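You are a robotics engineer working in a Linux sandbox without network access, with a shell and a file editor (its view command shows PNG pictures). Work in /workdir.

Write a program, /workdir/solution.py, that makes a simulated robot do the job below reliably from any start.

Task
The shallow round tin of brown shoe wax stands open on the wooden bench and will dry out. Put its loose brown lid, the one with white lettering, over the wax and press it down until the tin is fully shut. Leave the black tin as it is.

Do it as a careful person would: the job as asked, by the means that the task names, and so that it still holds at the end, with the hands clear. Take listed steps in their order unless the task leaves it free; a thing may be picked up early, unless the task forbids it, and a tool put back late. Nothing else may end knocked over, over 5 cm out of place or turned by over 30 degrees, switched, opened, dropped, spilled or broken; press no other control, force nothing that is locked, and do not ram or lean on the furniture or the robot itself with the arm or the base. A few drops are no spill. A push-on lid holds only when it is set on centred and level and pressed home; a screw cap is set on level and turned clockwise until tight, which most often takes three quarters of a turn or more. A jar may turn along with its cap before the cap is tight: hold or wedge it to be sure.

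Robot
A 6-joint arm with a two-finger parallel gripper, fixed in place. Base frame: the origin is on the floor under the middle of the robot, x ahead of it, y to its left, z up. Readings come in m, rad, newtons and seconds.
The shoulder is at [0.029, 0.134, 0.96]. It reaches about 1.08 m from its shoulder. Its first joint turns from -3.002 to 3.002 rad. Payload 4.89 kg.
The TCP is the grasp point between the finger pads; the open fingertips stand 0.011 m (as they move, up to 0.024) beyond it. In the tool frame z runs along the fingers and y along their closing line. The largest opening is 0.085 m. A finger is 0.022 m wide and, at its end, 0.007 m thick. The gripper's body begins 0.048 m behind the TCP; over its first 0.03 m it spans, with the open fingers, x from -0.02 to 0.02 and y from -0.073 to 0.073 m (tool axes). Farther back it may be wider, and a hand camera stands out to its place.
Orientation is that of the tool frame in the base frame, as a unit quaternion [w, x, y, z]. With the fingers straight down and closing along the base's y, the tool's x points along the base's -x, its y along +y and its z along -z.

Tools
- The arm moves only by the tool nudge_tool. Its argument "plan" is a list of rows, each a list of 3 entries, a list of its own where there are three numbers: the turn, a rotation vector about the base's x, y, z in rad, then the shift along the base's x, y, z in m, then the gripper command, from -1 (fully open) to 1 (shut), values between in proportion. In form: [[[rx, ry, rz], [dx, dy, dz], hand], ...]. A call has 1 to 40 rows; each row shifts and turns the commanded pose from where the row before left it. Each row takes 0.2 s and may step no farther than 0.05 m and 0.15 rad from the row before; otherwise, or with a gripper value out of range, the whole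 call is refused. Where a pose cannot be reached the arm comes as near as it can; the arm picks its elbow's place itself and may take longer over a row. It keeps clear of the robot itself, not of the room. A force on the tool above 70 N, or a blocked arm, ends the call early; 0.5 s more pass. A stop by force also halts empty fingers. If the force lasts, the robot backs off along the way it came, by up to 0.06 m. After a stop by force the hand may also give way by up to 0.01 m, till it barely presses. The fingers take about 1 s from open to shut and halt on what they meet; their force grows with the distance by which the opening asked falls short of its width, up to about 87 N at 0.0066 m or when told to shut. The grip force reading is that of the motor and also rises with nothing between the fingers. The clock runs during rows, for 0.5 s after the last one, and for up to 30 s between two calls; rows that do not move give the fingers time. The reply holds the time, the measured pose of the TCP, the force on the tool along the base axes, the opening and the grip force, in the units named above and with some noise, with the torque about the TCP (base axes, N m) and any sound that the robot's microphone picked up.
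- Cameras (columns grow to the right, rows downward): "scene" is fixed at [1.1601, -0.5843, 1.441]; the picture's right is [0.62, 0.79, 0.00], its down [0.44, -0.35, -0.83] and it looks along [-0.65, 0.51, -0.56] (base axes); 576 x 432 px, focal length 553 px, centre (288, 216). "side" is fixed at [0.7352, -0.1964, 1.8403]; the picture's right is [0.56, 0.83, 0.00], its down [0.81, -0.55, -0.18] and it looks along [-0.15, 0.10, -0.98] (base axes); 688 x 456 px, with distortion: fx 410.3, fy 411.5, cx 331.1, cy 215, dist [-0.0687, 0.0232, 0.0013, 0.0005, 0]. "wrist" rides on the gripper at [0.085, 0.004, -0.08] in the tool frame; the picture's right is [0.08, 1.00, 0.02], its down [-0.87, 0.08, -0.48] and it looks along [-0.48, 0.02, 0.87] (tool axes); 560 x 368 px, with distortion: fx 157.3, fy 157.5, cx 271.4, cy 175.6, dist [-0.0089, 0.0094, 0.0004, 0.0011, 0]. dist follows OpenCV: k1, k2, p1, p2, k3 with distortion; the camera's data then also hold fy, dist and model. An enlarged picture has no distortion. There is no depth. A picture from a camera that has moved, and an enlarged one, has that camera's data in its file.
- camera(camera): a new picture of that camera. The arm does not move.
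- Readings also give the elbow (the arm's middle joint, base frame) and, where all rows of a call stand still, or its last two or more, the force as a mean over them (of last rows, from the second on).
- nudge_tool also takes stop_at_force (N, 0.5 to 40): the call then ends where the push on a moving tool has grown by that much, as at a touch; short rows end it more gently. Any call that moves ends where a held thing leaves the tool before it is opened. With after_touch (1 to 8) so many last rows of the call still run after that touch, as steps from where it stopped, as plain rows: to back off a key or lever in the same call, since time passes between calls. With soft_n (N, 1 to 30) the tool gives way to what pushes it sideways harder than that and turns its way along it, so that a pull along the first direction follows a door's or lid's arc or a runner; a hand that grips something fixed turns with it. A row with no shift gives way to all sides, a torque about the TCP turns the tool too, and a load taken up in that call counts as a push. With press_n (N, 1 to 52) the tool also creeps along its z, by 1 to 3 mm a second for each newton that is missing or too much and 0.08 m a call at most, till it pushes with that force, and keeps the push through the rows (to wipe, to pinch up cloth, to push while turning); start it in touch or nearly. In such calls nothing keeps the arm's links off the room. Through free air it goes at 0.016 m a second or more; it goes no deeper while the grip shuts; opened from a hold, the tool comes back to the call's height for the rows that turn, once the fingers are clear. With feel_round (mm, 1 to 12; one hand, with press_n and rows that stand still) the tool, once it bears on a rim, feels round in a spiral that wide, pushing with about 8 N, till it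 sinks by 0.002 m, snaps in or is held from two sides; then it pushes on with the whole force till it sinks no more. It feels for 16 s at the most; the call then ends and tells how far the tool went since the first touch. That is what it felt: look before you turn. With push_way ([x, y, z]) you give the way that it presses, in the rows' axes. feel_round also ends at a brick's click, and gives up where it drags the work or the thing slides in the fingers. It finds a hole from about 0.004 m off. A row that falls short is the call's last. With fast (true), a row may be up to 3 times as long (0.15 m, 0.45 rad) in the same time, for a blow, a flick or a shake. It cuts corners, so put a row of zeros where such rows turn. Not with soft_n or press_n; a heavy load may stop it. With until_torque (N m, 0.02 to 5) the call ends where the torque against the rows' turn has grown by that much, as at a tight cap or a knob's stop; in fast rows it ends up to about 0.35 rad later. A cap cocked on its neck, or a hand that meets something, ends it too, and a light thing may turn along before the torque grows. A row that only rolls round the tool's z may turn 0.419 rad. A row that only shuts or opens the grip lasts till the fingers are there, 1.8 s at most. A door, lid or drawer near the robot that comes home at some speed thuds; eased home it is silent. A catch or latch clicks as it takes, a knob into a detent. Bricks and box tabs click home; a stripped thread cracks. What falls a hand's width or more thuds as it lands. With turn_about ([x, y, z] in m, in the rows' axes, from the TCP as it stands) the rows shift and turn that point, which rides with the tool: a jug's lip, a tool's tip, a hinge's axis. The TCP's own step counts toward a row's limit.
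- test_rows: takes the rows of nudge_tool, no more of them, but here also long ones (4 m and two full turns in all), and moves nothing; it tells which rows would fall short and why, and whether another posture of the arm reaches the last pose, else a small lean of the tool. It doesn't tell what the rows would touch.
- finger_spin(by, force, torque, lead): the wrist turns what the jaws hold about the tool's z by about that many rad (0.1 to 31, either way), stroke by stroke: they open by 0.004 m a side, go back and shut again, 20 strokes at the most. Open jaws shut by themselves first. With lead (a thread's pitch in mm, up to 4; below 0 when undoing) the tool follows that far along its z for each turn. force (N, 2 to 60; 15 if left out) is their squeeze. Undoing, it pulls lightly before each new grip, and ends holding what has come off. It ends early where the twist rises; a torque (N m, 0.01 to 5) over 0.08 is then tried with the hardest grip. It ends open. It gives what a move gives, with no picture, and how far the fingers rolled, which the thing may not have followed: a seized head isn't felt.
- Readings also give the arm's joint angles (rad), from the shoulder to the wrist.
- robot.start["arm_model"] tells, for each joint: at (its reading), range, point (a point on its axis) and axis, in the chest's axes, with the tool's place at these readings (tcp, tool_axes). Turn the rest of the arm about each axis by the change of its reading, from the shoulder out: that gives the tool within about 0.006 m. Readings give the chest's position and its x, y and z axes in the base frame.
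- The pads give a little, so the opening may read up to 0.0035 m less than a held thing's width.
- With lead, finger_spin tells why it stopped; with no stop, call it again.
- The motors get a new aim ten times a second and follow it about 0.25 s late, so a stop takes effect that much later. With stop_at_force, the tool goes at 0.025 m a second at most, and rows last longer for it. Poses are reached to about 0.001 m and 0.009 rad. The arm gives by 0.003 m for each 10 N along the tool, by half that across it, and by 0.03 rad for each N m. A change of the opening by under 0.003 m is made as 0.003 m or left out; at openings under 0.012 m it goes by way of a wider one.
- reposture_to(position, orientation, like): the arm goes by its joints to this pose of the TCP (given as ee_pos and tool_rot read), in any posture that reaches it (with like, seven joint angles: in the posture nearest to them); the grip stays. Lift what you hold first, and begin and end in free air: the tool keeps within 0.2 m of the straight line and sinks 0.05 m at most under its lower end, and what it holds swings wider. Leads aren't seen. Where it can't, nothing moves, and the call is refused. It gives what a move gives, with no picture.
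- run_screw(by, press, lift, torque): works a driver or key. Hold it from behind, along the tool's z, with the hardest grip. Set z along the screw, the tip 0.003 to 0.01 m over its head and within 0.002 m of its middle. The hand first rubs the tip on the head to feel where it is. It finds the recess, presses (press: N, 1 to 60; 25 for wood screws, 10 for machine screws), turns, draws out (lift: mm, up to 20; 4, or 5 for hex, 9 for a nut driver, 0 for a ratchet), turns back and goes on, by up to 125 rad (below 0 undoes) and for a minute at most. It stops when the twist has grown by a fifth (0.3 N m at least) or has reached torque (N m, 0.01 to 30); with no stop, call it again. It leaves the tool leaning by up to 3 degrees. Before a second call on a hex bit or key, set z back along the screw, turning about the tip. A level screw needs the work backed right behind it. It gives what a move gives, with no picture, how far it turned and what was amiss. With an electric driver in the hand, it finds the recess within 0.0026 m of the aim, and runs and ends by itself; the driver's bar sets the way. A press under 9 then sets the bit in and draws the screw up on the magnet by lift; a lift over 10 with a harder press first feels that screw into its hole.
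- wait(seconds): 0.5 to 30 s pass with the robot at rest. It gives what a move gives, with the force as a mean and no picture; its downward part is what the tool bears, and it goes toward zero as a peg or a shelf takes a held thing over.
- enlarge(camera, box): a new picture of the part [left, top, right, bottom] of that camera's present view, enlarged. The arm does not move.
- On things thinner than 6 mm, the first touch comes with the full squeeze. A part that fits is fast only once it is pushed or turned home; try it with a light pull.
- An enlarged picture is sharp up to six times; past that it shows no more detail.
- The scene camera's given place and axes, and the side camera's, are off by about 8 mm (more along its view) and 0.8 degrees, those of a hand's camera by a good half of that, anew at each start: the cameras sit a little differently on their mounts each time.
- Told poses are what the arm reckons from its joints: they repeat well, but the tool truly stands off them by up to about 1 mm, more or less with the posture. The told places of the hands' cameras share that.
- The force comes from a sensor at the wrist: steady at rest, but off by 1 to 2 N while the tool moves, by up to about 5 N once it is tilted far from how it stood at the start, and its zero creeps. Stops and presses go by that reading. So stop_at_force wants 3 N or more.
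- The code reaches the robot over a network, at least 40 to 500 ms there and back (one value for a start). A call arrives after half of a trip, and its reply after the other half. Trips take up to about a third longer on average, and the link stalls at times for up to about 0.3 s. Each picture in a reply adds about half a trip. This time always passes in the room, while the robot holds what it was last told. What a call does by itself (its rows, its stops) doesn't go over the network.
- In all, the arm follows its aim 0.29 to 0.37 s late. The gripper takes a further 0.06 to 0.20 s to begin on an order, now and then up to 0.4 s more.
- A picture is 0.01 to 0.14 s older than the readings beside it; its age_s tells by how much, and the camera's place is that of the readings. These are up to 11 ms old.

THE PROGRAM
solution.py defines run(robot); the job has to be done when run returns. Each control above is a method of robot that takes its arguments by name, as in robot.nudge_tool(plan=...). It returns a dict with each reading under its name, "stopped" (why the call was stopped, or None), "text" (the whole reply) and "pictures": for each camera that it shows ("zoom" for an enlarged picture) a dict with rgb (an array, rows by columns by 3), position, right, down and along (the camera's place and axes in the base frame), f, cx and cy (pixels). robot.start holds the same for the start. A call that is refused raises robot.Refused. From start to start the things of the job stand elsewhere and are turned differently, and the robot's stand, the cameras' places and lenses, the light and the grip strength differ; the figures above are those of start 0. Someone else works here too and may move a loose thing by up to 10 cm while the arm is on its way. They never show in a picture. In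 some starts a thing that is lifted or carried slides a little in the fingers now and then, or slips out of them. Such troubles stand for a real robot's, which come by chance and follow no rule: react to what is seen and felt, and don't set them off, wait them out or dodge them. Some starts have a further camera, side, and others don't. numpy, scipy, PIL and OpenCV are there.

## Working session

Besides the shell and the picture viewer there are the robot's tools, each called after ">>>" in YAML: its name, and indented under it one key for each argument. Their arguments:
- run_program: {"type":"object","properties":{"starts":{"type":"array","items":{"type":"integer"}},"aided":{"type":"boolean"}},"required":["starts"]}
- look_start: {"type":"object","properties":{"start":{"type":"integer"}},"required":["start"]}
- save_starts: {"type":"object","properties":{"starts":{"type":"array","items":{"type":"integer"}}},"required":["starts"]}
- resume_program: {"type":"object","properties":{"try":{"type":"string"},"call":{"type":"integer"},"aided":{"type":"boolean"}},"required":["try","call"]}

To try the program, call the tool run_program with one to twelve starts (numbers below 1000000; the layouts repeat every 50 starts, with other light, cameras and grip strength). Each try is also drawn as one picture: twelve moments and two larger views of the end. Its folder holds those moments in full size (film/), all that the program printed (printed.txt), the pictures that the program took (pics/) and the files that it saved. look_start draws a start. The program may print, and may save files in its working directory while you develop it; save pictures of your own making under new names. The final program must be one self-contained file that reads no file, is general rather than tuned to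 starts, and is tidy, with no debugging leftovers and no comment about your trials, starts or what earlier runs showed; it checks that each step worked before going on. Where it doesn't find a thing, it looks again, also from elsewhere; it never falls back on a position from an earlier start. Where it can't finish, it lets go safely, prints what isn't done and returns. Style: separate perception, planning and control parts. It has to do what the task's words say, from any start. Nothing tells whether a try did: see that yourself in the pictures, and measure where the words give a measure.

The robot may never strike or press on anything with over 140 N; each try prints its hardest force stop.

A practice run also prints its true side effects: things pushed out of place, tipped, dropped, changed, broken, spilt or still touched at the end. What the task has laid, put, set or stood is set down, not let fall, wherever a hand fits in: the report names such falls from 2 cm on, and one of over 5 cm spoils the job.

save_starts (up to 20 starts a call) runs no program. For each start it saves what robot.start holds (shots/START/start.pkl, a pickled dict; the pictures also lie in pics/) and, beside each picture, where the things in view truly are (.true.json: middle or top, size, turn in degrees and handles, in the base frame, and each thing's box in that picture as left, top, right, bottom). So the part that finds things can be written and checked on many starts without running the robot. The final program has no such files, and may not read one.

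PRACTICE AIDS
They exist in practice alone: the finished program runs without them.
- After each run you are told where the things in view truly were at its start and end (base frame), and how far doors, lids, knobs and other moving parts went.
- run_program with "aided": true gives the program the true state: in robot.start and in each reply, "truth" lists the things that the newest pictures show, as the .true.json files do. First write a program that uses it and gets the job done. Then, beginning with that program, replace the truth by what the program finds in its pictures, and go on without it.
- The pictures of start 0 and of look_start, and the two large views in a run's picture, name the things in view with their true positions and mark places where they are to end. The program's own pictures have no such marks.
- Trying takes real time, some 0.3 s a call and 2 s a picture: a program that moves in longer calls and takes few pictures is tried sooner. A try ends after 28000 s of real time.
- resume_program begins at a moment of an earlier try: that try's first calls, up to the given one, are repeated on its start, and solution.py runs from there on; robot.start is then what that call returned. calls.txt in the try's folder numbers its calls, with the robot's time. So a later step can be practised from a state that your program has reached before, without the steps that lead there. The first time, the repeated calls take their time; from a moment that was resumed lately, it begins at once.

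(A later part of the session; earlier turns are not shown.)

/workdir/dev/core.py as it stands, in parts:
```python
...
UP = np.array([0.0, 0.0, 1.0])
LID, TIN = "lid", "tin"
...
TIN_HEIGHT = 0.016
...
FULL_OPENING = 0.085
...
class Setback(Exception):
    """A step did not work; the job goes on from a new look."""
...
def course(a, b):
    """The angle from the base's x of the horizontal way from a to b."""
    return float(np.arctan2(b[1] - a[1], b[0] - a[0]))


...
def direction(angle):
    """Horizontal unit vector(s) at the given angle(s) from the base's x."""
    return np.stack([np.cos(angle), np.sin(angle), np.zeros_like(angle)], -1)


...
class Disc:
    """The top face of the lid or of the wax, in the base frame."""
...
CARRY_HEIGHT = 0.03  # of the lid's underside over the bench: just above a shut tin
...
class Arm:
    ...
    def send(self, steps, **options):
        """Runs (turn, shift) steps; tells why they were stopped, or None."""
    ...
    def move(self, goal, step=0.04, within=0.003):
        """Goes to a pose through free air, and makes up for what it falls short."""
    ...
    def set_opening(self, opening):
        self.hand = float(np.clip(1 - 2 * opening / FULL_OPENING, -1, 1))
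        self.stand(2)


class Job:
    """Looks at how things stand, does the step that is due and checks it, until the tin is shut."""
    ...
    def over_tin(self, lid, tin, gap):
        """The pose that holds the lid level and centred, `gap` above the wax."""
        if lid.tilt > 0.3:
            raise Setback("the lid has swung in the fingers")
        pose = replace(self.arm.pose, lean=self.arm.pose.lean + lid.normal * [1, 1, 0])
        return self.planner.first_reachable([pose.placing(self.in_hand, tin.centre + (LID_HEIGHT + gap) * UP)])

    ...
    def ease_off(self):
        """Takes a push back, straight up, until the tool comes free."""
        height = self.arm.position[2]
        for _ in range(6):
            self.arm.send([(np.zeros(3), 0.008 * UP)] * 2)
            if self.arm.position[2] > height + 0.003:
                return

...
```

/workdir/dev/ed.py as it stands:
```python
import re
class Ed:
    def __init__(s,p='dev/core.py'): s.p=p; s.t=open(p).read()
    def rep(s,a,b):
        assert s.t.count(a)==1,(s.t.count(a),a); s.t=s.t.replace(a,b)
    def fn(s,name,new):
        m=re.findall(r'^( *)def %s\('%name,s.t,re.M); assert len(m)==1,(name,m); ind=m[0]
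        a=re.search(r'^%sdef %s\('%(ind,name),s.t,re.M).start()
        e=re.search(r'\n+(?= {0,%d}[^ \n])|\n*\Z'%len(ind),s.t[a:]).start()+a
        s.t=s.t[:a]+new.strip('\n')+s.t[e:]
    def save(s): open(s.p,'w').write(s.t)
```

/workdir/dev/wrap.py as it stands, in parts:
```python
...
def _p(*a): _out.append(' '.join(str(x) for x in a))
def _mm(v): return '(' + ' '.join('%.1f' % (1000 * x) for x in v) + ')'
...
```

```bash
cd /workdir && for d in runs/007* runs/005*; do echo "== $d"; grep -E "see .*carry_to_tin.*'tin'" $d/trace.txt | tail -1 | sed -E 's/.*-> //'; grep -E 'see [0-9]+ (locate|press_home/locate)' $d/trace.txt | tail -2 | sed -E 's/.*-> //'; grep -E ' press_home ' $d/trace.txt | grep -E 'el [0-9.]+ (25|40|52)|stopped' | cut -c1-130; done
```

```text
== runs/007_start10
('tin', '(870.5 -251.1 900.9)', 0.0, 'tool', '(-12.5 -104.6 29.4)')
('lid', '(870.3 -250.2 911.1)', 0.0, 'tool', '(14.0 -0.7 80.1)')
('lid', '(870.4 -250.6 909.9)', 0.0, 'tool', '(16.0 -0.4 81.1)')
  m 51.4 press_home (870.4 -250.7 935.2) F [0.0, -0.5, -0.4] o 0.0 64.0 el 0.689  stopped in row 5: the force on the tool changed 
  m 54.0 press_home (870.3 -250.8 933.7) F [1.3, -0.4, 25.0] o 0.0 80.8 el 0.707 25  HEARD snap
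== runs/007_start11
('tin', '(996.4 -97.2 892.1)', 0.0, 'tool', '(58.0 -78.6 47.4)')
('lid', '(996.4 -97.2 901.6)', 0.0, 'tool', '(15.0 0.1 80.6)')
('lid', '(996.1 -97.3 900.2)', 0.0, 'tool', '(14.3 0.1 81.4)')
  m 84.1 press_home (999.6 -97.3 927.5) F [-0.2, 0.3, 0.9] o 0.0 56.3 el 0.45  stopped in row 5: the force on the tool changed by 
  m 86.7 press_home (999.3 -97.4 926.1) F [-1.3, 1.4, 25.3] o 0.0 55.6 el 0.478 25  HEARD snap
== runs/007_start12
('tin', '(803.9 -240.6 896.3)', 0.0, 'tool', '(-27.9 -101.1 27.2)')
('lid', '(803.9 -240.2 905.4)', 0.0, 'tool', '(14.4 -0.5 80.1)')
('lid', '(804.4 -240.2 904.3)', 0.0, 'tool', '(15.0 0.6 81.9)')
  m 55.7 press_home (804.1 -240.7 928.9) F [0.1, 0.0, 0.5] o 0.0 25.3 el 1.075  stopped in row 5: the force on the tool changed by
  m 58.3 press_home (804.7 -240.6 928.3) F [-1.2, 0.5, 25.9] o 0.0 20.9 el 1.084 25  
  m 60.9 press_home (804.6 -240.5 927.7) F [-6.0, 3.4, 39.1] o 0.0 21.7 el 1.079 40  HEARD snap
== runs/007_start2
('tin', '(898.4 -98.4 901.9)', 0.0, 'tool', '(78.4 -68.8 27.9)')
('lid', '(898.0 -99.0 911.7)', 0.0, 'tool', '(14.3 0.5 80.7)')
('lid', '(898.4 -98.6 910.3)', 0.0, 'tool', '(15.6 -1.1 80.8)')
  m 54.1 press_home (897.3 -98.9 934.9) F [0.4, 0.1, 1.1] o 0.0 13.2 el 0.73  stopped in row 5: the force on the tool changed by a
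  m 56.8 press_home (897.5 -98.6 933.9) F [-2.7, 1.5, 24.5] o 0.0 12.9 el 0.738 25  HEARD snap
== runs/007_start3
('tin', '(821.4 -37.6 886.5)', 0.0, 'tool', '(23.6 -103.3 27.5)')
('lid', '(821.7 -38.0 896.5)', 0.0, 'tool', '(15.8 0.2 79.4)')
('lid', '(821.6 -37.9 895.2)', 0.0, 'tool', '(14.7 0.5 81.5)')
  m 48.5 press_home (822.4 -38.1 920.1) F [0.1, -0.3, 1.2] o 0.0 18.2 el 1.162  stopped in row 5: the force on the tool changed by
  m 51.0 press_home (822.9 -38.2 918.7) F [0.4, -0.1, 23.9] o 0.0 18.2 el 1.171 25  HEARD snap
== runs/007_start5
('tin', '(839.1 -270.5 892.1)', 0.0, 'tool', '(5.5 -104.2 29.6)')
('lid', '(839.4 -270.8 902.2)', 0.0, 'tool', '(15.8 0.6 80.7)')
('lid', '(839.4 -270.9 901.0)', 0.0, 'tool', '(14.6 0.3 81.5)')
  m 53.7 press_home (839.0 -270.8 926.7) F [0.7, 0.8, 0.5] o 0.0 41.6 el 0.859  stopped in row 5: the force on the tool changed by
  m 56.3 press_home (839.2 -270.9 925.1) F [-1.7, 0.5, 22.6] o 0.0 47.8 el 0.86 25  HEARD snap
== runs/007_start6
('tin', '(934.6 -115.1 904.9)', 0.0, 'tool', '(54.3 -88.9 31.4)')
('lid', '(934.7 -114.7 914.6)', 0.0, 'tool', '(15.9 0.6 79.1)')
('lid', '(935.2 -114.8 913.8)', 0.0, 'tool', '(14.2 0.7 81.2)')
  m 50.9 press_home (940.4 -114.8 940.3) F [-0.7, 0.0, 0.3] o 0.0 46.2 el 0.726  stopped in row 5: the force on the tool changed b
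  m 53.4 press_home (940.5 -114.8 940.0) F [-2.2, 0.8, 24.4] o 0.0 48.2 el 0.735 25  
  m 56.0 press_home (940.6 -114.7 939.8) F [-4.1, 1.6, 40.6] o 0.0 47.3 el 0.74 40  
  m 58.5 press_home (940.3 -114.7 938.8) F [-4.1, 2.3, 51.9] o 0.0 47.7 el 0.749 52  HEARD snap
== runs/007_start7
('tin', '(908.3 -445.7 887.6)', 0.0, 'tool', '(28.0 -96.6 40.0)')
('lid', '(908.0 -445.1 897.3)', 0.0, 'tool', '(14.8 0.2 80.2)')
('lid', '(908.3 -445.0 895.8)', 0.0, 'tool', '(15.1 -0.4 81.7)')
  m 76.0 press_home (909.4 -445.6 922.6) F [-1.2, 0.8, 0.3] o 0.0 46.0 el 0.531  stopped in row 5: the force on the tool changed b
  m 79.0 press_home (909.1 -445.8 921.3) F [-2.3, 1.9, 26.0] o 0.0 45.9 el 0.552 25  HEARD snap
== runs/007_start8
('tin', '(842.6 88.4 904.0)', 0.0, 'tool', '(25.7 -102.8 28.1)')
('lid', '(842.7 88.7 914.0)', 0.0, 'tool', '(14.6 0.7 79.8)')
('lid', '(843.0 88.0 912.7)', 0.0, 'tool', '(15.4 0.9 81.6)')
  m 57.9 press_home (842.8 88.8 937.7) F [0.3, 0.0, 1.5] o 0.0 60.8 el 1.031  stopped in row 5: the force on the tool changed by a
  m 60.5 press_home (843.2 88.5 936.3) F [-1.6, 1.5, 24.3] o 0.0 67.9 el 1.035 25  HEARD snap
== runs/007_start9
('tin', '(761.6 -336.2 904.5)', 0.0, 'tool', '(-26.7 -101.3 25.7)')
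('lid', '(761.3 -336.4 914.1)', 0.0, 'tool', '(14.0 1.4 80.1)')
('lid', '(761.1 -336.1 913.2)', 0.0, 'tool', '(14.6 -0.5 81.2)')
  m 67.5 press_home (761.1 -336.2 937.4) F [-0.5, 0.2, 0.7] o 0.0 53.7 el 1.08  stopped in row 5: the force on the tool changed by
  m 70.2 press_home (761.0 -335.9 935.8) F [-1.6, 4.0, 26.0] o 0.0 53.2 el 1.086 25  HEARD snap
== runs/005_start0
('tin', '(828.9 -194.4 891.8)', 0.0, 'tool', '(17.9 -99.1 28.3)')
('lid', '(828.2 -194.3 901.9)', 0.0, 'tool', '(13.8 0.1 80.9)')
('lid', '(828.9 -194.2 900.9)', 0.0, 'tool', '(16.1 0.1 80.9)')
  m 62.6 press_home (827.9 -194.0 926.3) F [0.1, -0.1, 0.8] o 0.0 62.1 el 1.028  stopped in row 5: the force on the tool changed b
  m 65.3 press_home (828.4 -194.3 925.9) F [-2.2, 1.1, 25.1] o 0.0 76.6 el 1.033 25  
  m 67.9 press_home (828.3 -194.0 924.8) F [-5.9, 3.2, 40.0] o 0.0 76.9 el 1.033 40  HEARD snap
== runs/005_start15
('tin', '(1000.2 -186.3 901.0)', 0.0, 'tool', '(54.0 70.3 52.7)')
('lid', '(1001.9 -186.7 910.3)', 0.219, 'tool', '(16.8 -0.5 80.6)')
('lid', '(1001.5 -186.5 910.5)', 0.166, 'tool', '(15.3 -0.1 79.5)')
== runs/005_start23
('tin', '(902.9 -550.1 895.2)', 0.0, 'tool', '(60.7 -46.9 70.8)')
('lid', '(903.9 -550.0 905.2)', 0.063, 'tool', '(16.0 -0.4 79.9)')
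('lid', '(903.4 -550.0 904.3)', 0.059, 'tool', '(14.1 -0.2 80.4)')
  m 75.0 press_home (900.6 -548.5 931.2) F [-0.3, -0.4, -0.1] o 0.0 55.7 el 0.436  stopped in row 5: the force on the tool changed
  m 77.5 press_home (900.3 -548.4 929.7) F [-3.1, 2.0, 24.7] o 0.0 63.1 el 0.469 25  HEARD snap
== runs/005_start28
('tin', '(839.6 -479.6 886.8)', 0.0, 'tool', '(47.7 -87.6 36.6)')
('lid', '(839.7 -480.5 896.9)', 0.0, 'tool', '(15.2 0.9 79.6)')
('lid', '(839.4 -480.2 895.5)', 0.0, 'tool', '(13.8 -0.6 81.7)')
  m 62.9 press_home (845.0 -482.4 921.7) F [1.0, -0.2, 0.9] o 0.0 82.9 el 0.485  stopped in row 5: the force on the tool changed b
  m 65.5 press_home (845.0 -482.1 920.5) F [-0.8, 1.8, 24.8] o 0.0 82.9 el 0.508 25  HEARD snap
```

```bash
cd /workdir && ls shots/0 shots/0/pics && python3 -c "
import json
print(json.dumps(json.load(open('shots/0/pics/000_scene.true.json')))[:2500])"
```

```text
shots/0:
pics
start.pkl

shots/0/pics:
000_scene.json
000_scene.png
000_scene.true.json
000_side.json
000_side.png
000_side.true.json
000_wrist.json
000_wrist.png
000_wrist.true.json
{"time_s": 0.0, "things": [{"name": "shoe wax tin", "centre": [0.829, -0.195, 0.886], "size": [0.074, 0.074, 0.016], "yaw": 52.0, "tilt": 0, "foot_top_z": [0.878, 0.894], "box": [334, 316, 391, 366]}]}
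```

View /workdir/runs/007_start11/film.png

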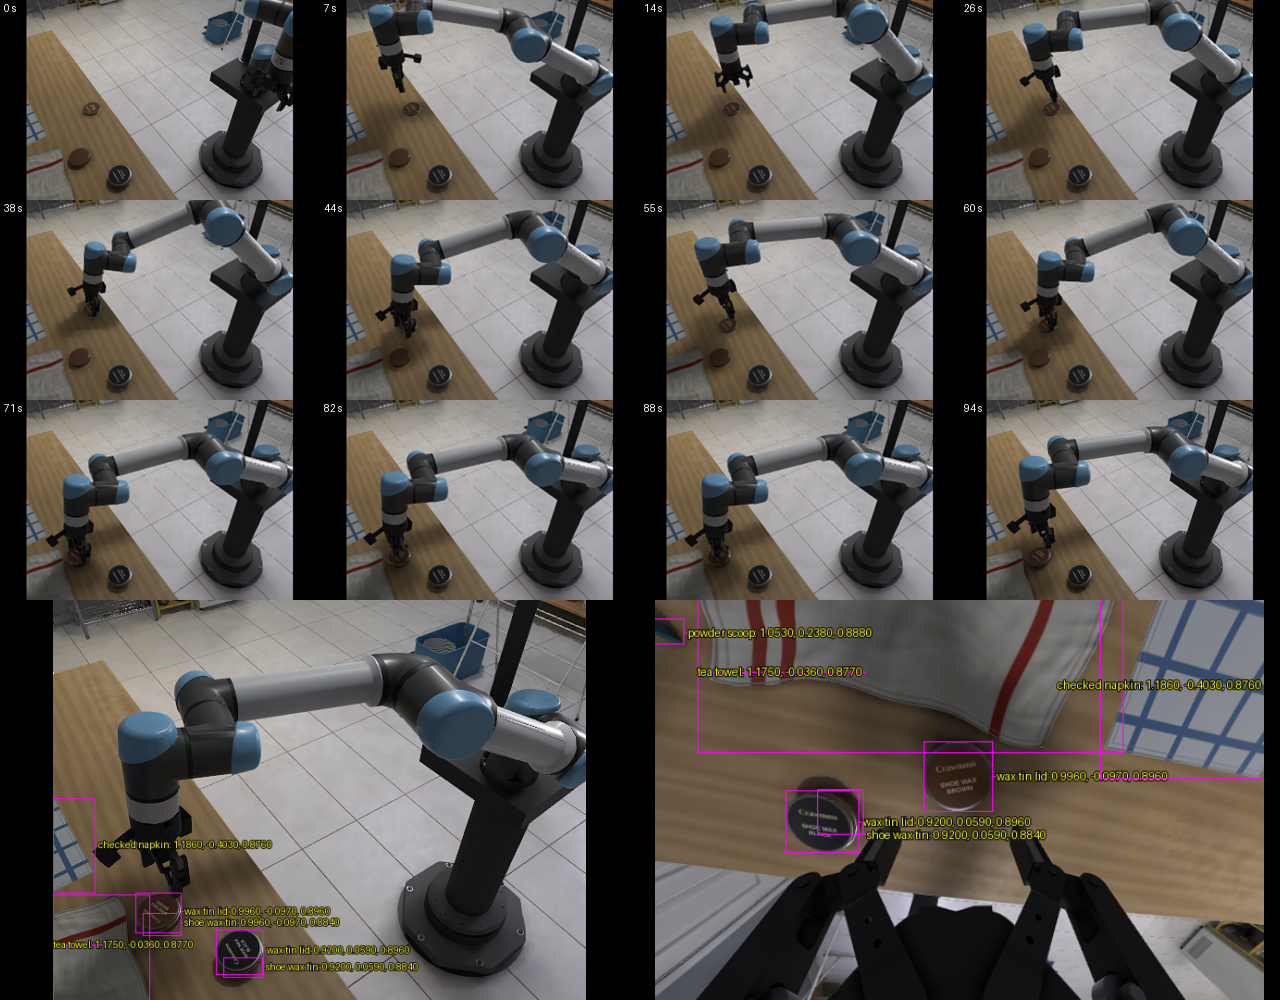

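```bash
cd /workdir && cat > dev/lay.py <<'E'
import json,glob,numpy as np
for s in range(30):
    th={}
    for f in glob.glob(f'shots/{s}/pics/*.true.json'):
        for t in json.load(open(f))['things']:
            c=t.get('centre') or t.get('top'); th[(t['name'],tuple(c))]=t
    lids=[np.array(k[1]) for k in th if k[0]=='wax tin lid']; tins=[np.array(k[1]) for k in th if k[0]=='shoe wax tin']
    lid=min(lids,key=lambda p:p[2]); tin=max(tins,key=lambda p:min(np.hypot(*(p-l)[:2]) for l in lids))
    out=[]
    for k,t in th.items():
        c=np.array(k[1])
        if np.allclose(c,lid) or np.allclose(c,tin) or k[0]=='shoe wax tin': continue
        a=np.radians(t.get('yaw',0)); R=np.array([[np.cos(a),np.sin(a)],[-np.sin(a),np.cos(a)]])
        d=min(np.linalg.norm(np.maximum(abs(R@((lid+(tin-lid)*u)-c)[:2])-np.array(t['size'][:2])/2,0)) for u in np.linspace(0,1,30))
        if d<0.16: out.append((k[0],round(d,3),round(t['foot_top_z'][1]-tin[2]+.008,3)))
    print(s,'%.2f'%np.hypot(*(lid-tin)[:2]),'r %.2f %.2f'%(np.hypot(*lid[:2]),np.hypot(*tin[:2])),[(a,float(b),float(c)) for a,b,c in out])
E
python3 dev/lay.py
```

```text
Traceback (most recent call last):
  File "/workdir/dev/lay.py", line 8, in <module>
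    lid=min(lids,key=lambda p:p[2]); tin=max(tins,key=lambda p:min(np.hypot(*(p-l)[:2]) for l in lids))
ValueError: min() iterable argument is empty
```

```bash
cd /workdir && for s in 0 1 2 11; do for f in shots/$s/pics/*.true.json; do python3 -c "
import json,sys
print('$f',[(t['name'],t.get('centre')) for t in json.load(open('$f'))['things']])"; done; done; cat runs/007_start11/printed.txt | head -30
```

```text
shots/0/pics/000_scene.true.json [('shoe wax tin', [0.829, -0.195, 0.886])]
shots/0/pics/000_side.true.json [('shoe wax tin', [0.829, -0.195, 0.886])]
shots/0/pics/000_wrist.true.json [('shoe wax tin', [0.829, -0.195, 0.886])]
shots/1/pics/000_scene.true.json [('shoe wax tin', [0.79, -0.389, 0.887])]
shots/1/pics/000_side.true.json [('shoe wax tin', [0.79, -0.389, 0.887])]
shots/1/pics/000_wrist.true.json [('shoe wax tin', [0.79, -0.389, 0.887])]
shots/2/pics/000_scene.true.json [('shoe wax tin', [0.898, -0.099, 0.894])]
shots/2/pics/000_side.true.json [('shoe wax tin', [0.898, -0.099, 0.894])]
shots/2/pics/000_wrist.true.json [('shoe wax tin', [0.898, -0.099, 0.894])]
shots/11/pics/000_scene.true.json [('shoe wax tin', [0.997, -0.097, 0.884])]
shots/11/pics/000_side.true.json [('shoe wax tin', [0.997, -0.097, 0.884])]
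shots/11/pics/000_wrist.true.json [('shoe wax tin', [0.997, -0.097, 0.884])]
The brown tin is shut.
```

View /workdir/dev/m_side_0.png

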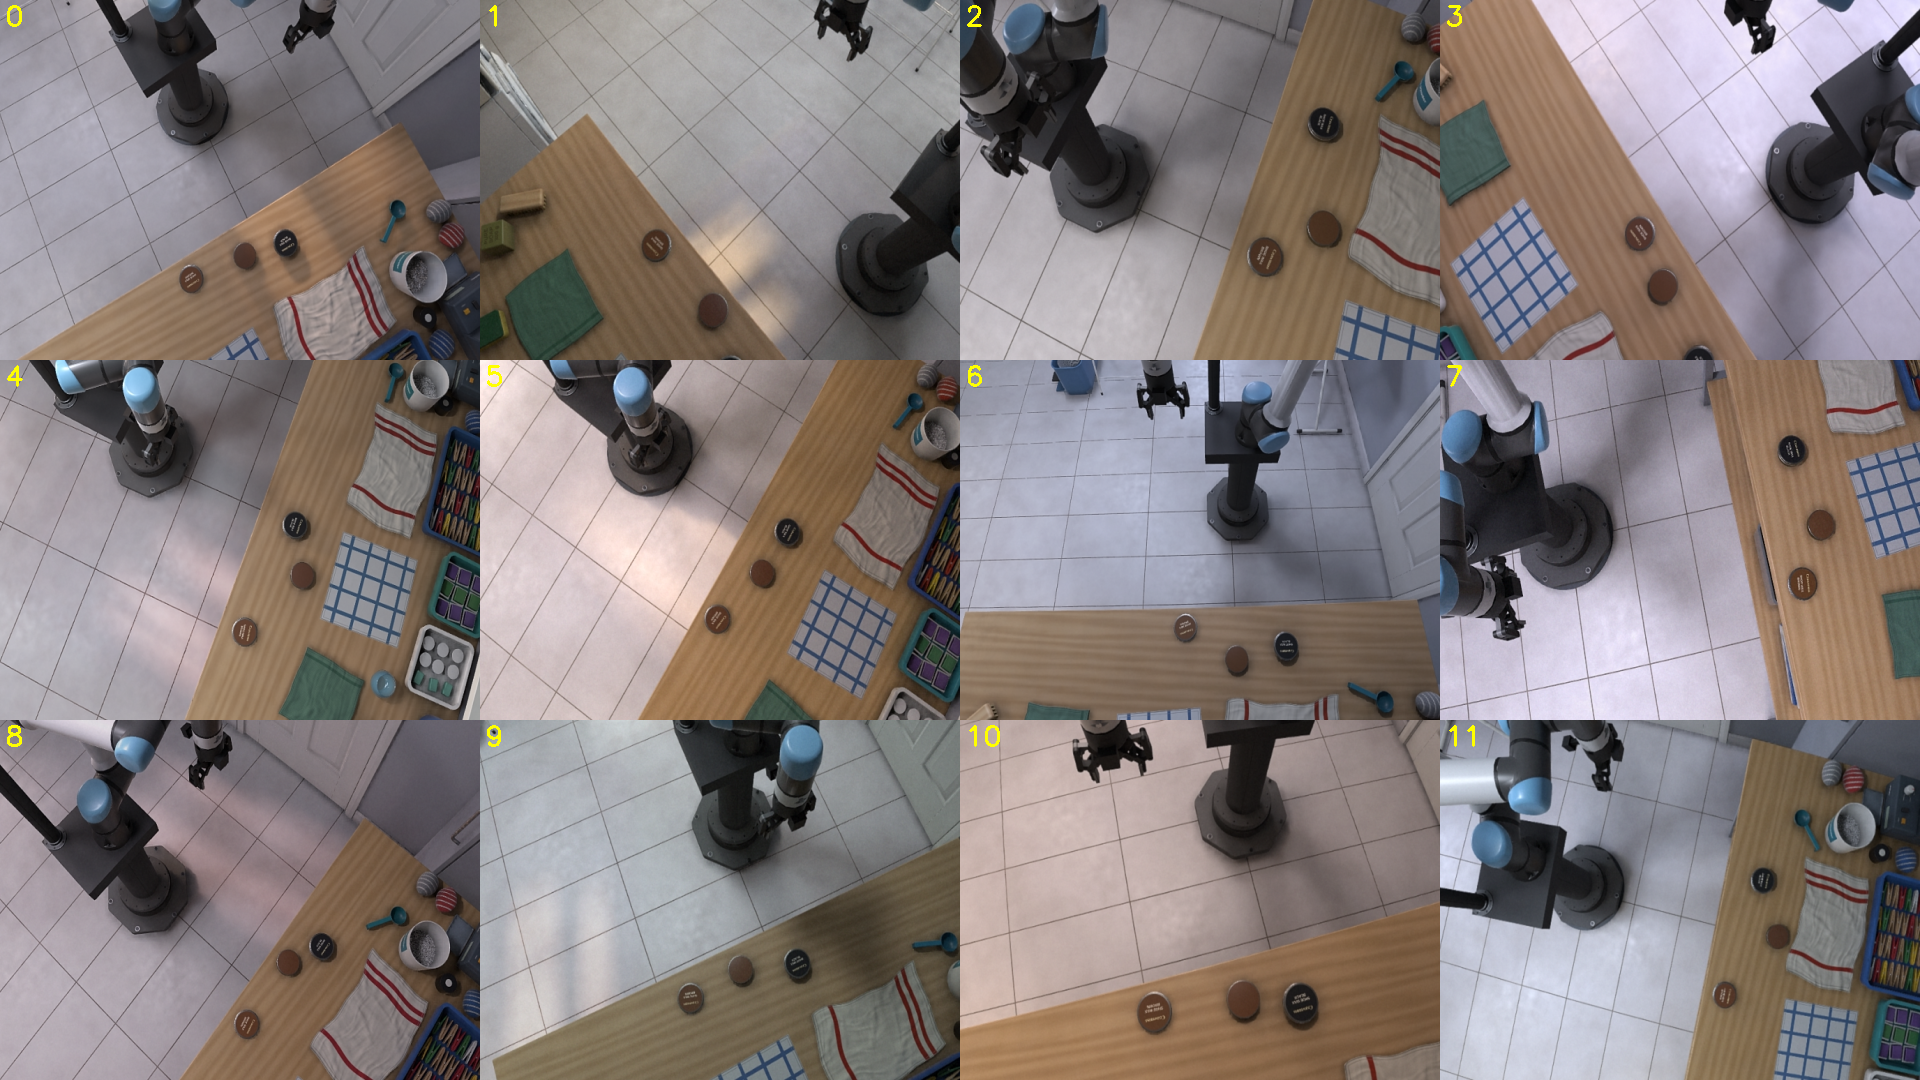

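```bash
cd /workdir && cat > /tmp/e1.py <<'E'
import sys; sys.path.insert(0,'dev')
from ed import Ed
e=Ed()
e.rep('SQUEEZE = 0.005\n','SQUEEZE = 0.01  # by which the opening asked falls short of the lid\'s width\n')
e.rep('''            if arm.snapped:
                break
        self.ease_off()
''','''            if arm.snapped:
                break
        else:
            arm.send([(np.zeros(3), -0.001 * UP)] * 4)  # a little beyond what press_n can give
        self.ease_off()
''')
e.rep("except (Setback, self.refused) as setback:","except (Setback, ValueError, self.refused) as setback:")
e.save()
E
python3 /tmp/e1.py
cat > dev/x_lean.py <<'E'
ROUNDS=30
_so=Job.set_on; _offs=[(0.066,0),(0.056,0.3),(0.046,-0.3),(0.040,0),(0.030,0),(0.015,0)]
def _set_on(self,tin):
    if not _offs: return _so(self,tin)
    d,a=_offs.pop(0); lid=self.eyes.seen[LID]
    fake=Disc(TIN,tin.centre+d*direction(course(tin.centre,lid.centre)+a),UP)
    self.arm.move(self.over_tin(lid,fake,CARRY_HEIGHT-TIN_HEIGHT),0.03)
    self.arm.set_opening(FULL_OPENING)
    raise Setback('TEST release at %d'%(d*1000))
Job.set_on=_set_on
_lk=Job.look
def _look(self):
    l,t=_lk(self); _p('* LOOK',_mm(l.centre-t.centre),'tilt %.2f'%l.tilt,'tin',_mm(t.centre)); return l,t
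Job.look=_look
E
cat dev/core.py dev/wrap.py dev/x_lean.py > solution.py
```

```text
(no output)
```

>>> run_program:
  starts: [0,3,4,15]
  aided: true

```text
start 0: the program ran to its end; ended at 307 s after 242 calls; force stops 0; side effects: none; picture: runs/009_start0/film.png
truly, at the start (base frame, m): shoe wax tin middle [0.829, -0.195, 0.886], turned 52.0 degrees
truly, at the end (base frame, m): shoe wax tin middle [0.828, -0.199, 0.886], turned 52.0 degrees; wax tin lid middle [0.828, -0.199, 0.898], turned -95.0 degrees; wax tin lid middle [0.874, -0.066, 0.898], turned -96.0 degrees; shoe wax tin middle [0.874, -0.066, 0.886], turned -96.0 degrees; tea towel middle [1.137, -0.054, 0.879], its own corners [[1.032, 0.147, 0.884], [0.999, -0.205, 0.882], [1.225, -0.245, 0.882], [1.259, 0.108, 0.879]], 100% lying open; checked napkin middle [1.13, -0.422, 0.878], its own corners [[1.007, -0.286, 0.878], [0.994, -0.545, 0.879], [1.254, -0.558, 0.878], [1.266, -0.298, 0.878]], 100% lying open
The brown tin is shut.

start 3: the program ran to its end; ended at 310 s after 286 calls; force stops 0; side effects: none; picture: runs/009_start3/film.png
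truly, at the start (base frame, m): shoe wax tin middle [0.822, -0.039, 0.879], turned 153.0 degrees
truly, at the end (base frame, m): shoe wax tin middle [0.82, -0.067, 0.879], turned 154.0 degrees; wax tin lid middle [0.82, -0.067, 0.891], turned -82.0 degrees; wax tin lid middle [0.838, 0.151, 0.891], turned -87.0 degrees; shoe wax tin middle [0.838, 0.151, 0.879], turned -87.0 degrees; tea towel middle [1.102, 0.091, 0.872], its own corners [[0.967, 0.274, 0.877], [0.989, -0.079, 0.875], [1.218, -0.084, 0.874], [1.198, 0.27, 0.872]], 100% lying open; checked napkin middle [1.152, -0.273, 0.871], its own corners [[1.009, -0.158, 0.871], [1.036, -0.416, 0.871], [1.295, -0.389, 0.871], [1.267, -0.13, 0.871]], 100% lying open
The brown tin is shut.

start 4: the program ran to its end; ended at 365 s after 287 calls; force stops 0; side effects: none; picture: runs/009_start4/film.png
truly, at the start (base frame, m): shoe wax tin middle [0.95, -0.342, 0.896], turned -147.0 degrees
truly, at the end (base frame, m): shoe wax tin middle [0.948, -0.342, 0.896], turned -147.0 degrees; wax tin lid middle [0.948, -0.342, 0.908], turned -54.0 degrees; wax tin lid middle [0.871, -0.224, 0.908], turned -86.0 degrees; shoe wax tin middle [0.871, -0.224, 0.896], turned -86.0 degrees; checked napkin middle [1.165, -0.281, 0.888], its own corners [[1.021, -0.167, 0.888], [1.052, -0.425, 0.889], [1.31, -0.394, 0.888], [1.279, -0.136, 0.888]], 100% lying open; flannel middle [1.145, -0.615, 0.891], its own corners [[1.046, -0.511, 0.891], [1.039, -0.708, 0.891], [1.238, -0.715, 0.892], [1.244, -0.518, 0.891]], 100% lying open; dosing cup middle [1.292, -0.504, 0.919], turned -132.0 degrees
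The brown tin is shut.

start 15: the program ran to its end; ended at 275 s after 224 calls; force stops 0; side effects: none; picture: runs/009_start15/film.png
truly, at the start (base frame, m): shoe wax tin middle [1.0, -0.187, 0.893], turned 69.0 degrees
truly, at the end (base frame, m): shoe wax tin middle [1.0, -0.188, 0.893], turned 69.0 degrees; wax tin lid middle [1.0, -0.188, 0.905], turned -78.0 degrees; wax tin lid middle [0.957, -0.01, 0.905], turned -84.0 degrees; shoe wax tin middle [0.957, -0.01, 0.893], turned -84.0 degrees; checked napkin middle [1.231, -0.251, 0.885], its own corners [[1.081, -0.144, 0.885], [1.124, -0.401, 0.885], [1.38, -0.358, 0.885], [1.338, -0.102, 0.885]], 100% lying open; tea towel middle [1.16, 0.11, 0.886], its own corners [[1.014, 0.284, 0.891], [1.057, -0.067, 0.889], [1.286, -0.058, 0.889], [1.245, 0.294, 0.886]], 100% lying open
The brown tin is shut.
```

```bash
cd /workdir && for s in 0 3 4 15; do echo == $s; grep -E '^\*|^!!|HEARD' runs/009_start$s/trace.txt | cut -c1-150; done
```

```text
== 0
* CAL (-5.3 -2.2 -1.1 -5.4 3.0 0.6) r 34.89 misfit 0.10
* LOOK (-42.4 -181.4 -7.0) tilt 0.00 tin (829.2 -194.7 891.6)
* GRASP lean 0.0 spin 0.00
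!! SETBACK  TEST release at 66
* LOOK (-17.0 -69.4 1.0) tilt 0.22 tin (828.9 -194.7 891.7)
* LOOK (-17.8 -73.9 -7.0) tilt 0.00 tin (828.5 -195.2 891.8)
* GRASP lean 0.0 spin 0.98
!! SETBACK  TEST release at 56
* LOOK (-0.2 -50.6 4.0) tilt 0.31 tin (828.5 -195.0 892.0)
* LOOK (0.2 -75.8 -7.2) tilt 0.00 tin (828.5 -196.8 891.7)
* GRASP lean 0.0 spin 1.12
!! SETBACK  TEST release at 46
* LOOK (-12.6 -45.0 5.2) tilt 0.36 tin (828.4 -196.3 891.9)
* LOOK (-16.2 -73.7 -7.0) tilt 0.00 tin (828.4 -197.2 891.9)
* GRASP lean 0.0 spin 0.98
!! SETBACK  TEST release at 40
* LOOK (-13.6 -48.0 4.2) tilt 0.34 tin (828.6 -197.0 892.0)
* LOOK (-17.4 -73.2 -7.0) tilt 0.00 tin (828.3 -198.0 891.6)
* GRASP lean 0.0 spin 0.98
!! SETBACK  TEST release at 30
* LOOK (-8.7 -45.5 5.5) tilt 0.36 tin (828.3 -197.9 891.9)
* LOOK (-10.1 -74.8 -7.1) tilt 0.00 tin (828.6 -198.2 891.7)
* GRASP lean 0.0 spin 1.12
!! SETBACK  TEST release at 15
* LOOK (-3.7 -13.8 8.6) tilt 0.00 tin (828.6 -197.4 892.0)
* GRASP lean 0.0 spin 0.00
  m 299.4 press_home (828.8 -197.7 924.8) F [-4.2, 4.0, 39.9] o 0.0 76.3 el 1.025 40  HEARD snap
== 3
* CAL (-5.3 1.7 2.4 3.5 1.9 3.1) r 34.85 misfit 0.10
* LOOK (-10.6 -131.7 -7.5) tilt 0.00 tin (821.7 -38.1 886.8)
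* GRASP lean 0.0 spin 0.00
!! SETBACK  TEST release at 66
* LOOK (-6.0 -71.4 0.5) tilt 0.22 tin (821.5 -37.8 886.5)
* LOOK (-5.4 -75.4 -7.4) tilt 0.00 tin (821.4 -39.2 886.6)
* GRASP lean 0.0 spin 0.98
!! SETBACK  TEST release at 56
* LOOK (8.8 -58.2 2.1) tilt 0.27 tin (821.6 -38.9 886.9)
* LOOK (9.5 -75.3 -7.4) tilt 0.00 tin (821.5 -41.5 886.7)
* GRASP lean 0.0 spin 1.12
!! SETBACK  TEST release at 46
* LOOK (-10.8 -60.5 2.2) tilt 0.26 tin (821.4 -41.4 886.3)
* LOOK (-11.0 -69.1 1.0) tilt 0.23 tin (819.1 -55.5 886.5)
* LOOK (-11.4 -75.1 -7.8) tilt 0.00 tin (819.3 -55.9 886.5)
* GRASP lean 0.0 spin 0.84
!! SETBACK  TEST release at 40
* LOOK (-4.0 -56.3 2.8) tilt 0.28 tin (819.4 -55.6 886.8)
* LOOK (-2.2 -75.7 -7.4) tilt 0.00 tin (819.3 -57.7 886.6)
* GRASP lean 0.0 spin 0.98
!! SETBACK  TEST release at 30
* LOOK (1.4 -58.7 2.3) tilt 0.27 tin (819.5 -58.1 886.3)
* LOOK (2.8 -70.8 0.6) tilt 0.23 tin (819.5 -66.9 886.6)
* LOOK (3.1 -75.4 -7.5) tilt 0.00 tin (819.7 -67.3 886.6)
* GRASP lean 0.0 spin 1.12
!! SETBACK  TEST release at 15
* LOOK (-0.3 -11.9 8.6) tilt 0.00 tin (819.8 -67.5 886.6)
* GRASP lean 0.0 spin 0.00
  m 303.0 press_home (819.6 -66.7 918.9) F [-2.4, -0.6, 24.6] o 0.0 18.1 el 1.169 25  HEARD snap
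== 4
* CAL (-0.9 0.0 -8.9 4.6 4.6 -0.5) r 34.94 misfit 0.11
* LOOK (-95.7 -217.2 -7.8) tilt 0.00 tin (950.4 -341.7 903.4)
* GRASP lean 22.5 spin 0.00
!! SETBACK  TEST release at 66
* LOOK (-27.7 -66.4 1.3) tilt 0.22 tin (950.5 -341.6 902.7)
* LOOK (-30.6 -70.0 -7.1) tilt 0.00 tin (950.2 -341.7 902.6)
* GRASP lean 27.5 spin 5.18
!! SETBACK  TEST release at 56
* LOOK (-64.3 -10.0 1.9) tilt 0.24 tin (950.2 -342.2 902.7)
* LOOK (-74.6 -10.6 -7.5) tilt 0.00 tin (949.9 -341.9 902.6)
* GRASP lean 17.5 spin 0.00
!! SETBACK  TEST release at 46
* LOOK (-58.8 10.8 2.5) tilt 0.26 tin (950.4 -342.3 903.1)
* LOOK (-74.5 13.4 0.2) tilt 0.21 tin (949.5 -342.2 902.8)
* LOOK (-74.5 13.5 0.3) tilt 0.21 tin (949.6 -342.1 902.6)
* LOOK (-74.0 13.8 -7.5) tilt 0.00 tin (948.6 -342.6 902.7)
* GRASP lean 17.5 spin 0.00
!! SETBACK  TEST release at 40
* LOOK (-55.6 9.3 2.6) tilt 0.29 tin (948.6 -342.8 903.3)
* LOOK (-74.9 11.7 -7.5) tilt 0.00 tin (948.1 -342.6 902.7)
* GRASP lean 17.5 spin 0.00
!! SETBACK  TEST release at 30
* LOOK (-65.5 0.9 1.5) tilt 0.25 tin (948.2 -342.6 902.7)
* LOOK (-76.1 2.0 -7.6) tilt 0.00 tin (948.0 -342.5 902.7)
* GRASP lean 17.5 spin 0.00
!! SETBACK  TEST release at 15
* LOOK (-15.7 3.7 8.2) tilt 0.00 tin (948.2 -342.6 903.2)
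* GRASP lean 17.5 spin 0.00
  m 357.1 press_home (950.4 -343.4 937.9) F [0.7, 0.6, 24.3] o 0.0 39.0 el 0.464 25  HEARD snap
== 15
* CAL (0.1 6.9 -0.8 -7.4 3.0 4.4) r 34.92 misfit 0.11
* LOOK (-76.1 -187.9 -7.8) tilt 0.00 tin (1001.0 -186.8 901.2)
* GRASP lean 20.0 spin 0.00
!! SETBACK  TEST release at 66
* LOOK (-24.6 -62.3 1.7) tilt 0.25 tin (1000.8 -185.8 900.5)
* LOOK (-29.8 -70.4 -7.3) tilt 0.00 tin (1000.2 -187.1 900.7)
* GRASP lean 22.5 spin 0.70
!! SETBACK over_tin the place is out of the arm's reach
* LOOK (-29.9 -70.3 -7.4) tilt 0.00 tin (1000.3 -186.6 900.7)
* GRASP lean 22.5 spin 0.70
!! SETBACK  TEST release at 46
* LOOK (-40.5 -45.9 0.6) tilt 0.27 tin (1000.2 -187.0 901.5)
* LOOK (-51.6 -56.2 -7.6) tilt 0.00 tin (1000.2 -187.1 900.6)
* GRASP lean 20.0 spin 0.42
!! SETBACK  TEST release at 40
* LOOK (-38.5 -40.0 2.3) tilt 0.29 tin (999.9 -187.2 901.1)
* LOOK (-54.5 -52.6 -7.5) tilt 0.00 tin (999.9 -187.0 900.5)
* GRASP lean 20.0 spin 0.28
!! SETBACK  TEST release at 30
* LOOK (-43.3 -40.7 1.9) tilt 0.28 tin (1000.0 -187.3 901.0)
* LOOK (-56.4 -50.8 -7.7) tilt 0.00 tin (999.6 -186.9 900.5)
* GRASP lean 20.0 spin 0.28
!! SETBACK  TEST release at 15
* LOOK (-13.2 -15.3 8.1) tilt 0.00 tin (999.9 -187.2 901.0)
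* GRASP lean 20.0 spin 0.00
  m 267.1 press_home (1001.6 -187.3 935.2) F [-1.7, 0.9, 25.3] o 0.0 87.3 el 0.51 25  HEARD snap
```

```bash
cd /workdir && cat > /tmp/e1.py <<'E'
import sys; sys.path.insert(0,'dev')
from ed import Ed
e=Ed()
e.rep('top + 0.036 * away','top + 0.043 * away')
e.save()
E
python3 /tmp/e1.py
cat > dev/x_noside.py <<'E'
def _hook(rob):
    rob.start=dict(rob.start); rob.start['pictures']={k:v for k,v in rob.start['pictures'].items() if k!='side'}
E
cat dev/core.py dev/wrap.py dev/x_noside.py > solution.py
```

```text
(no output)
```

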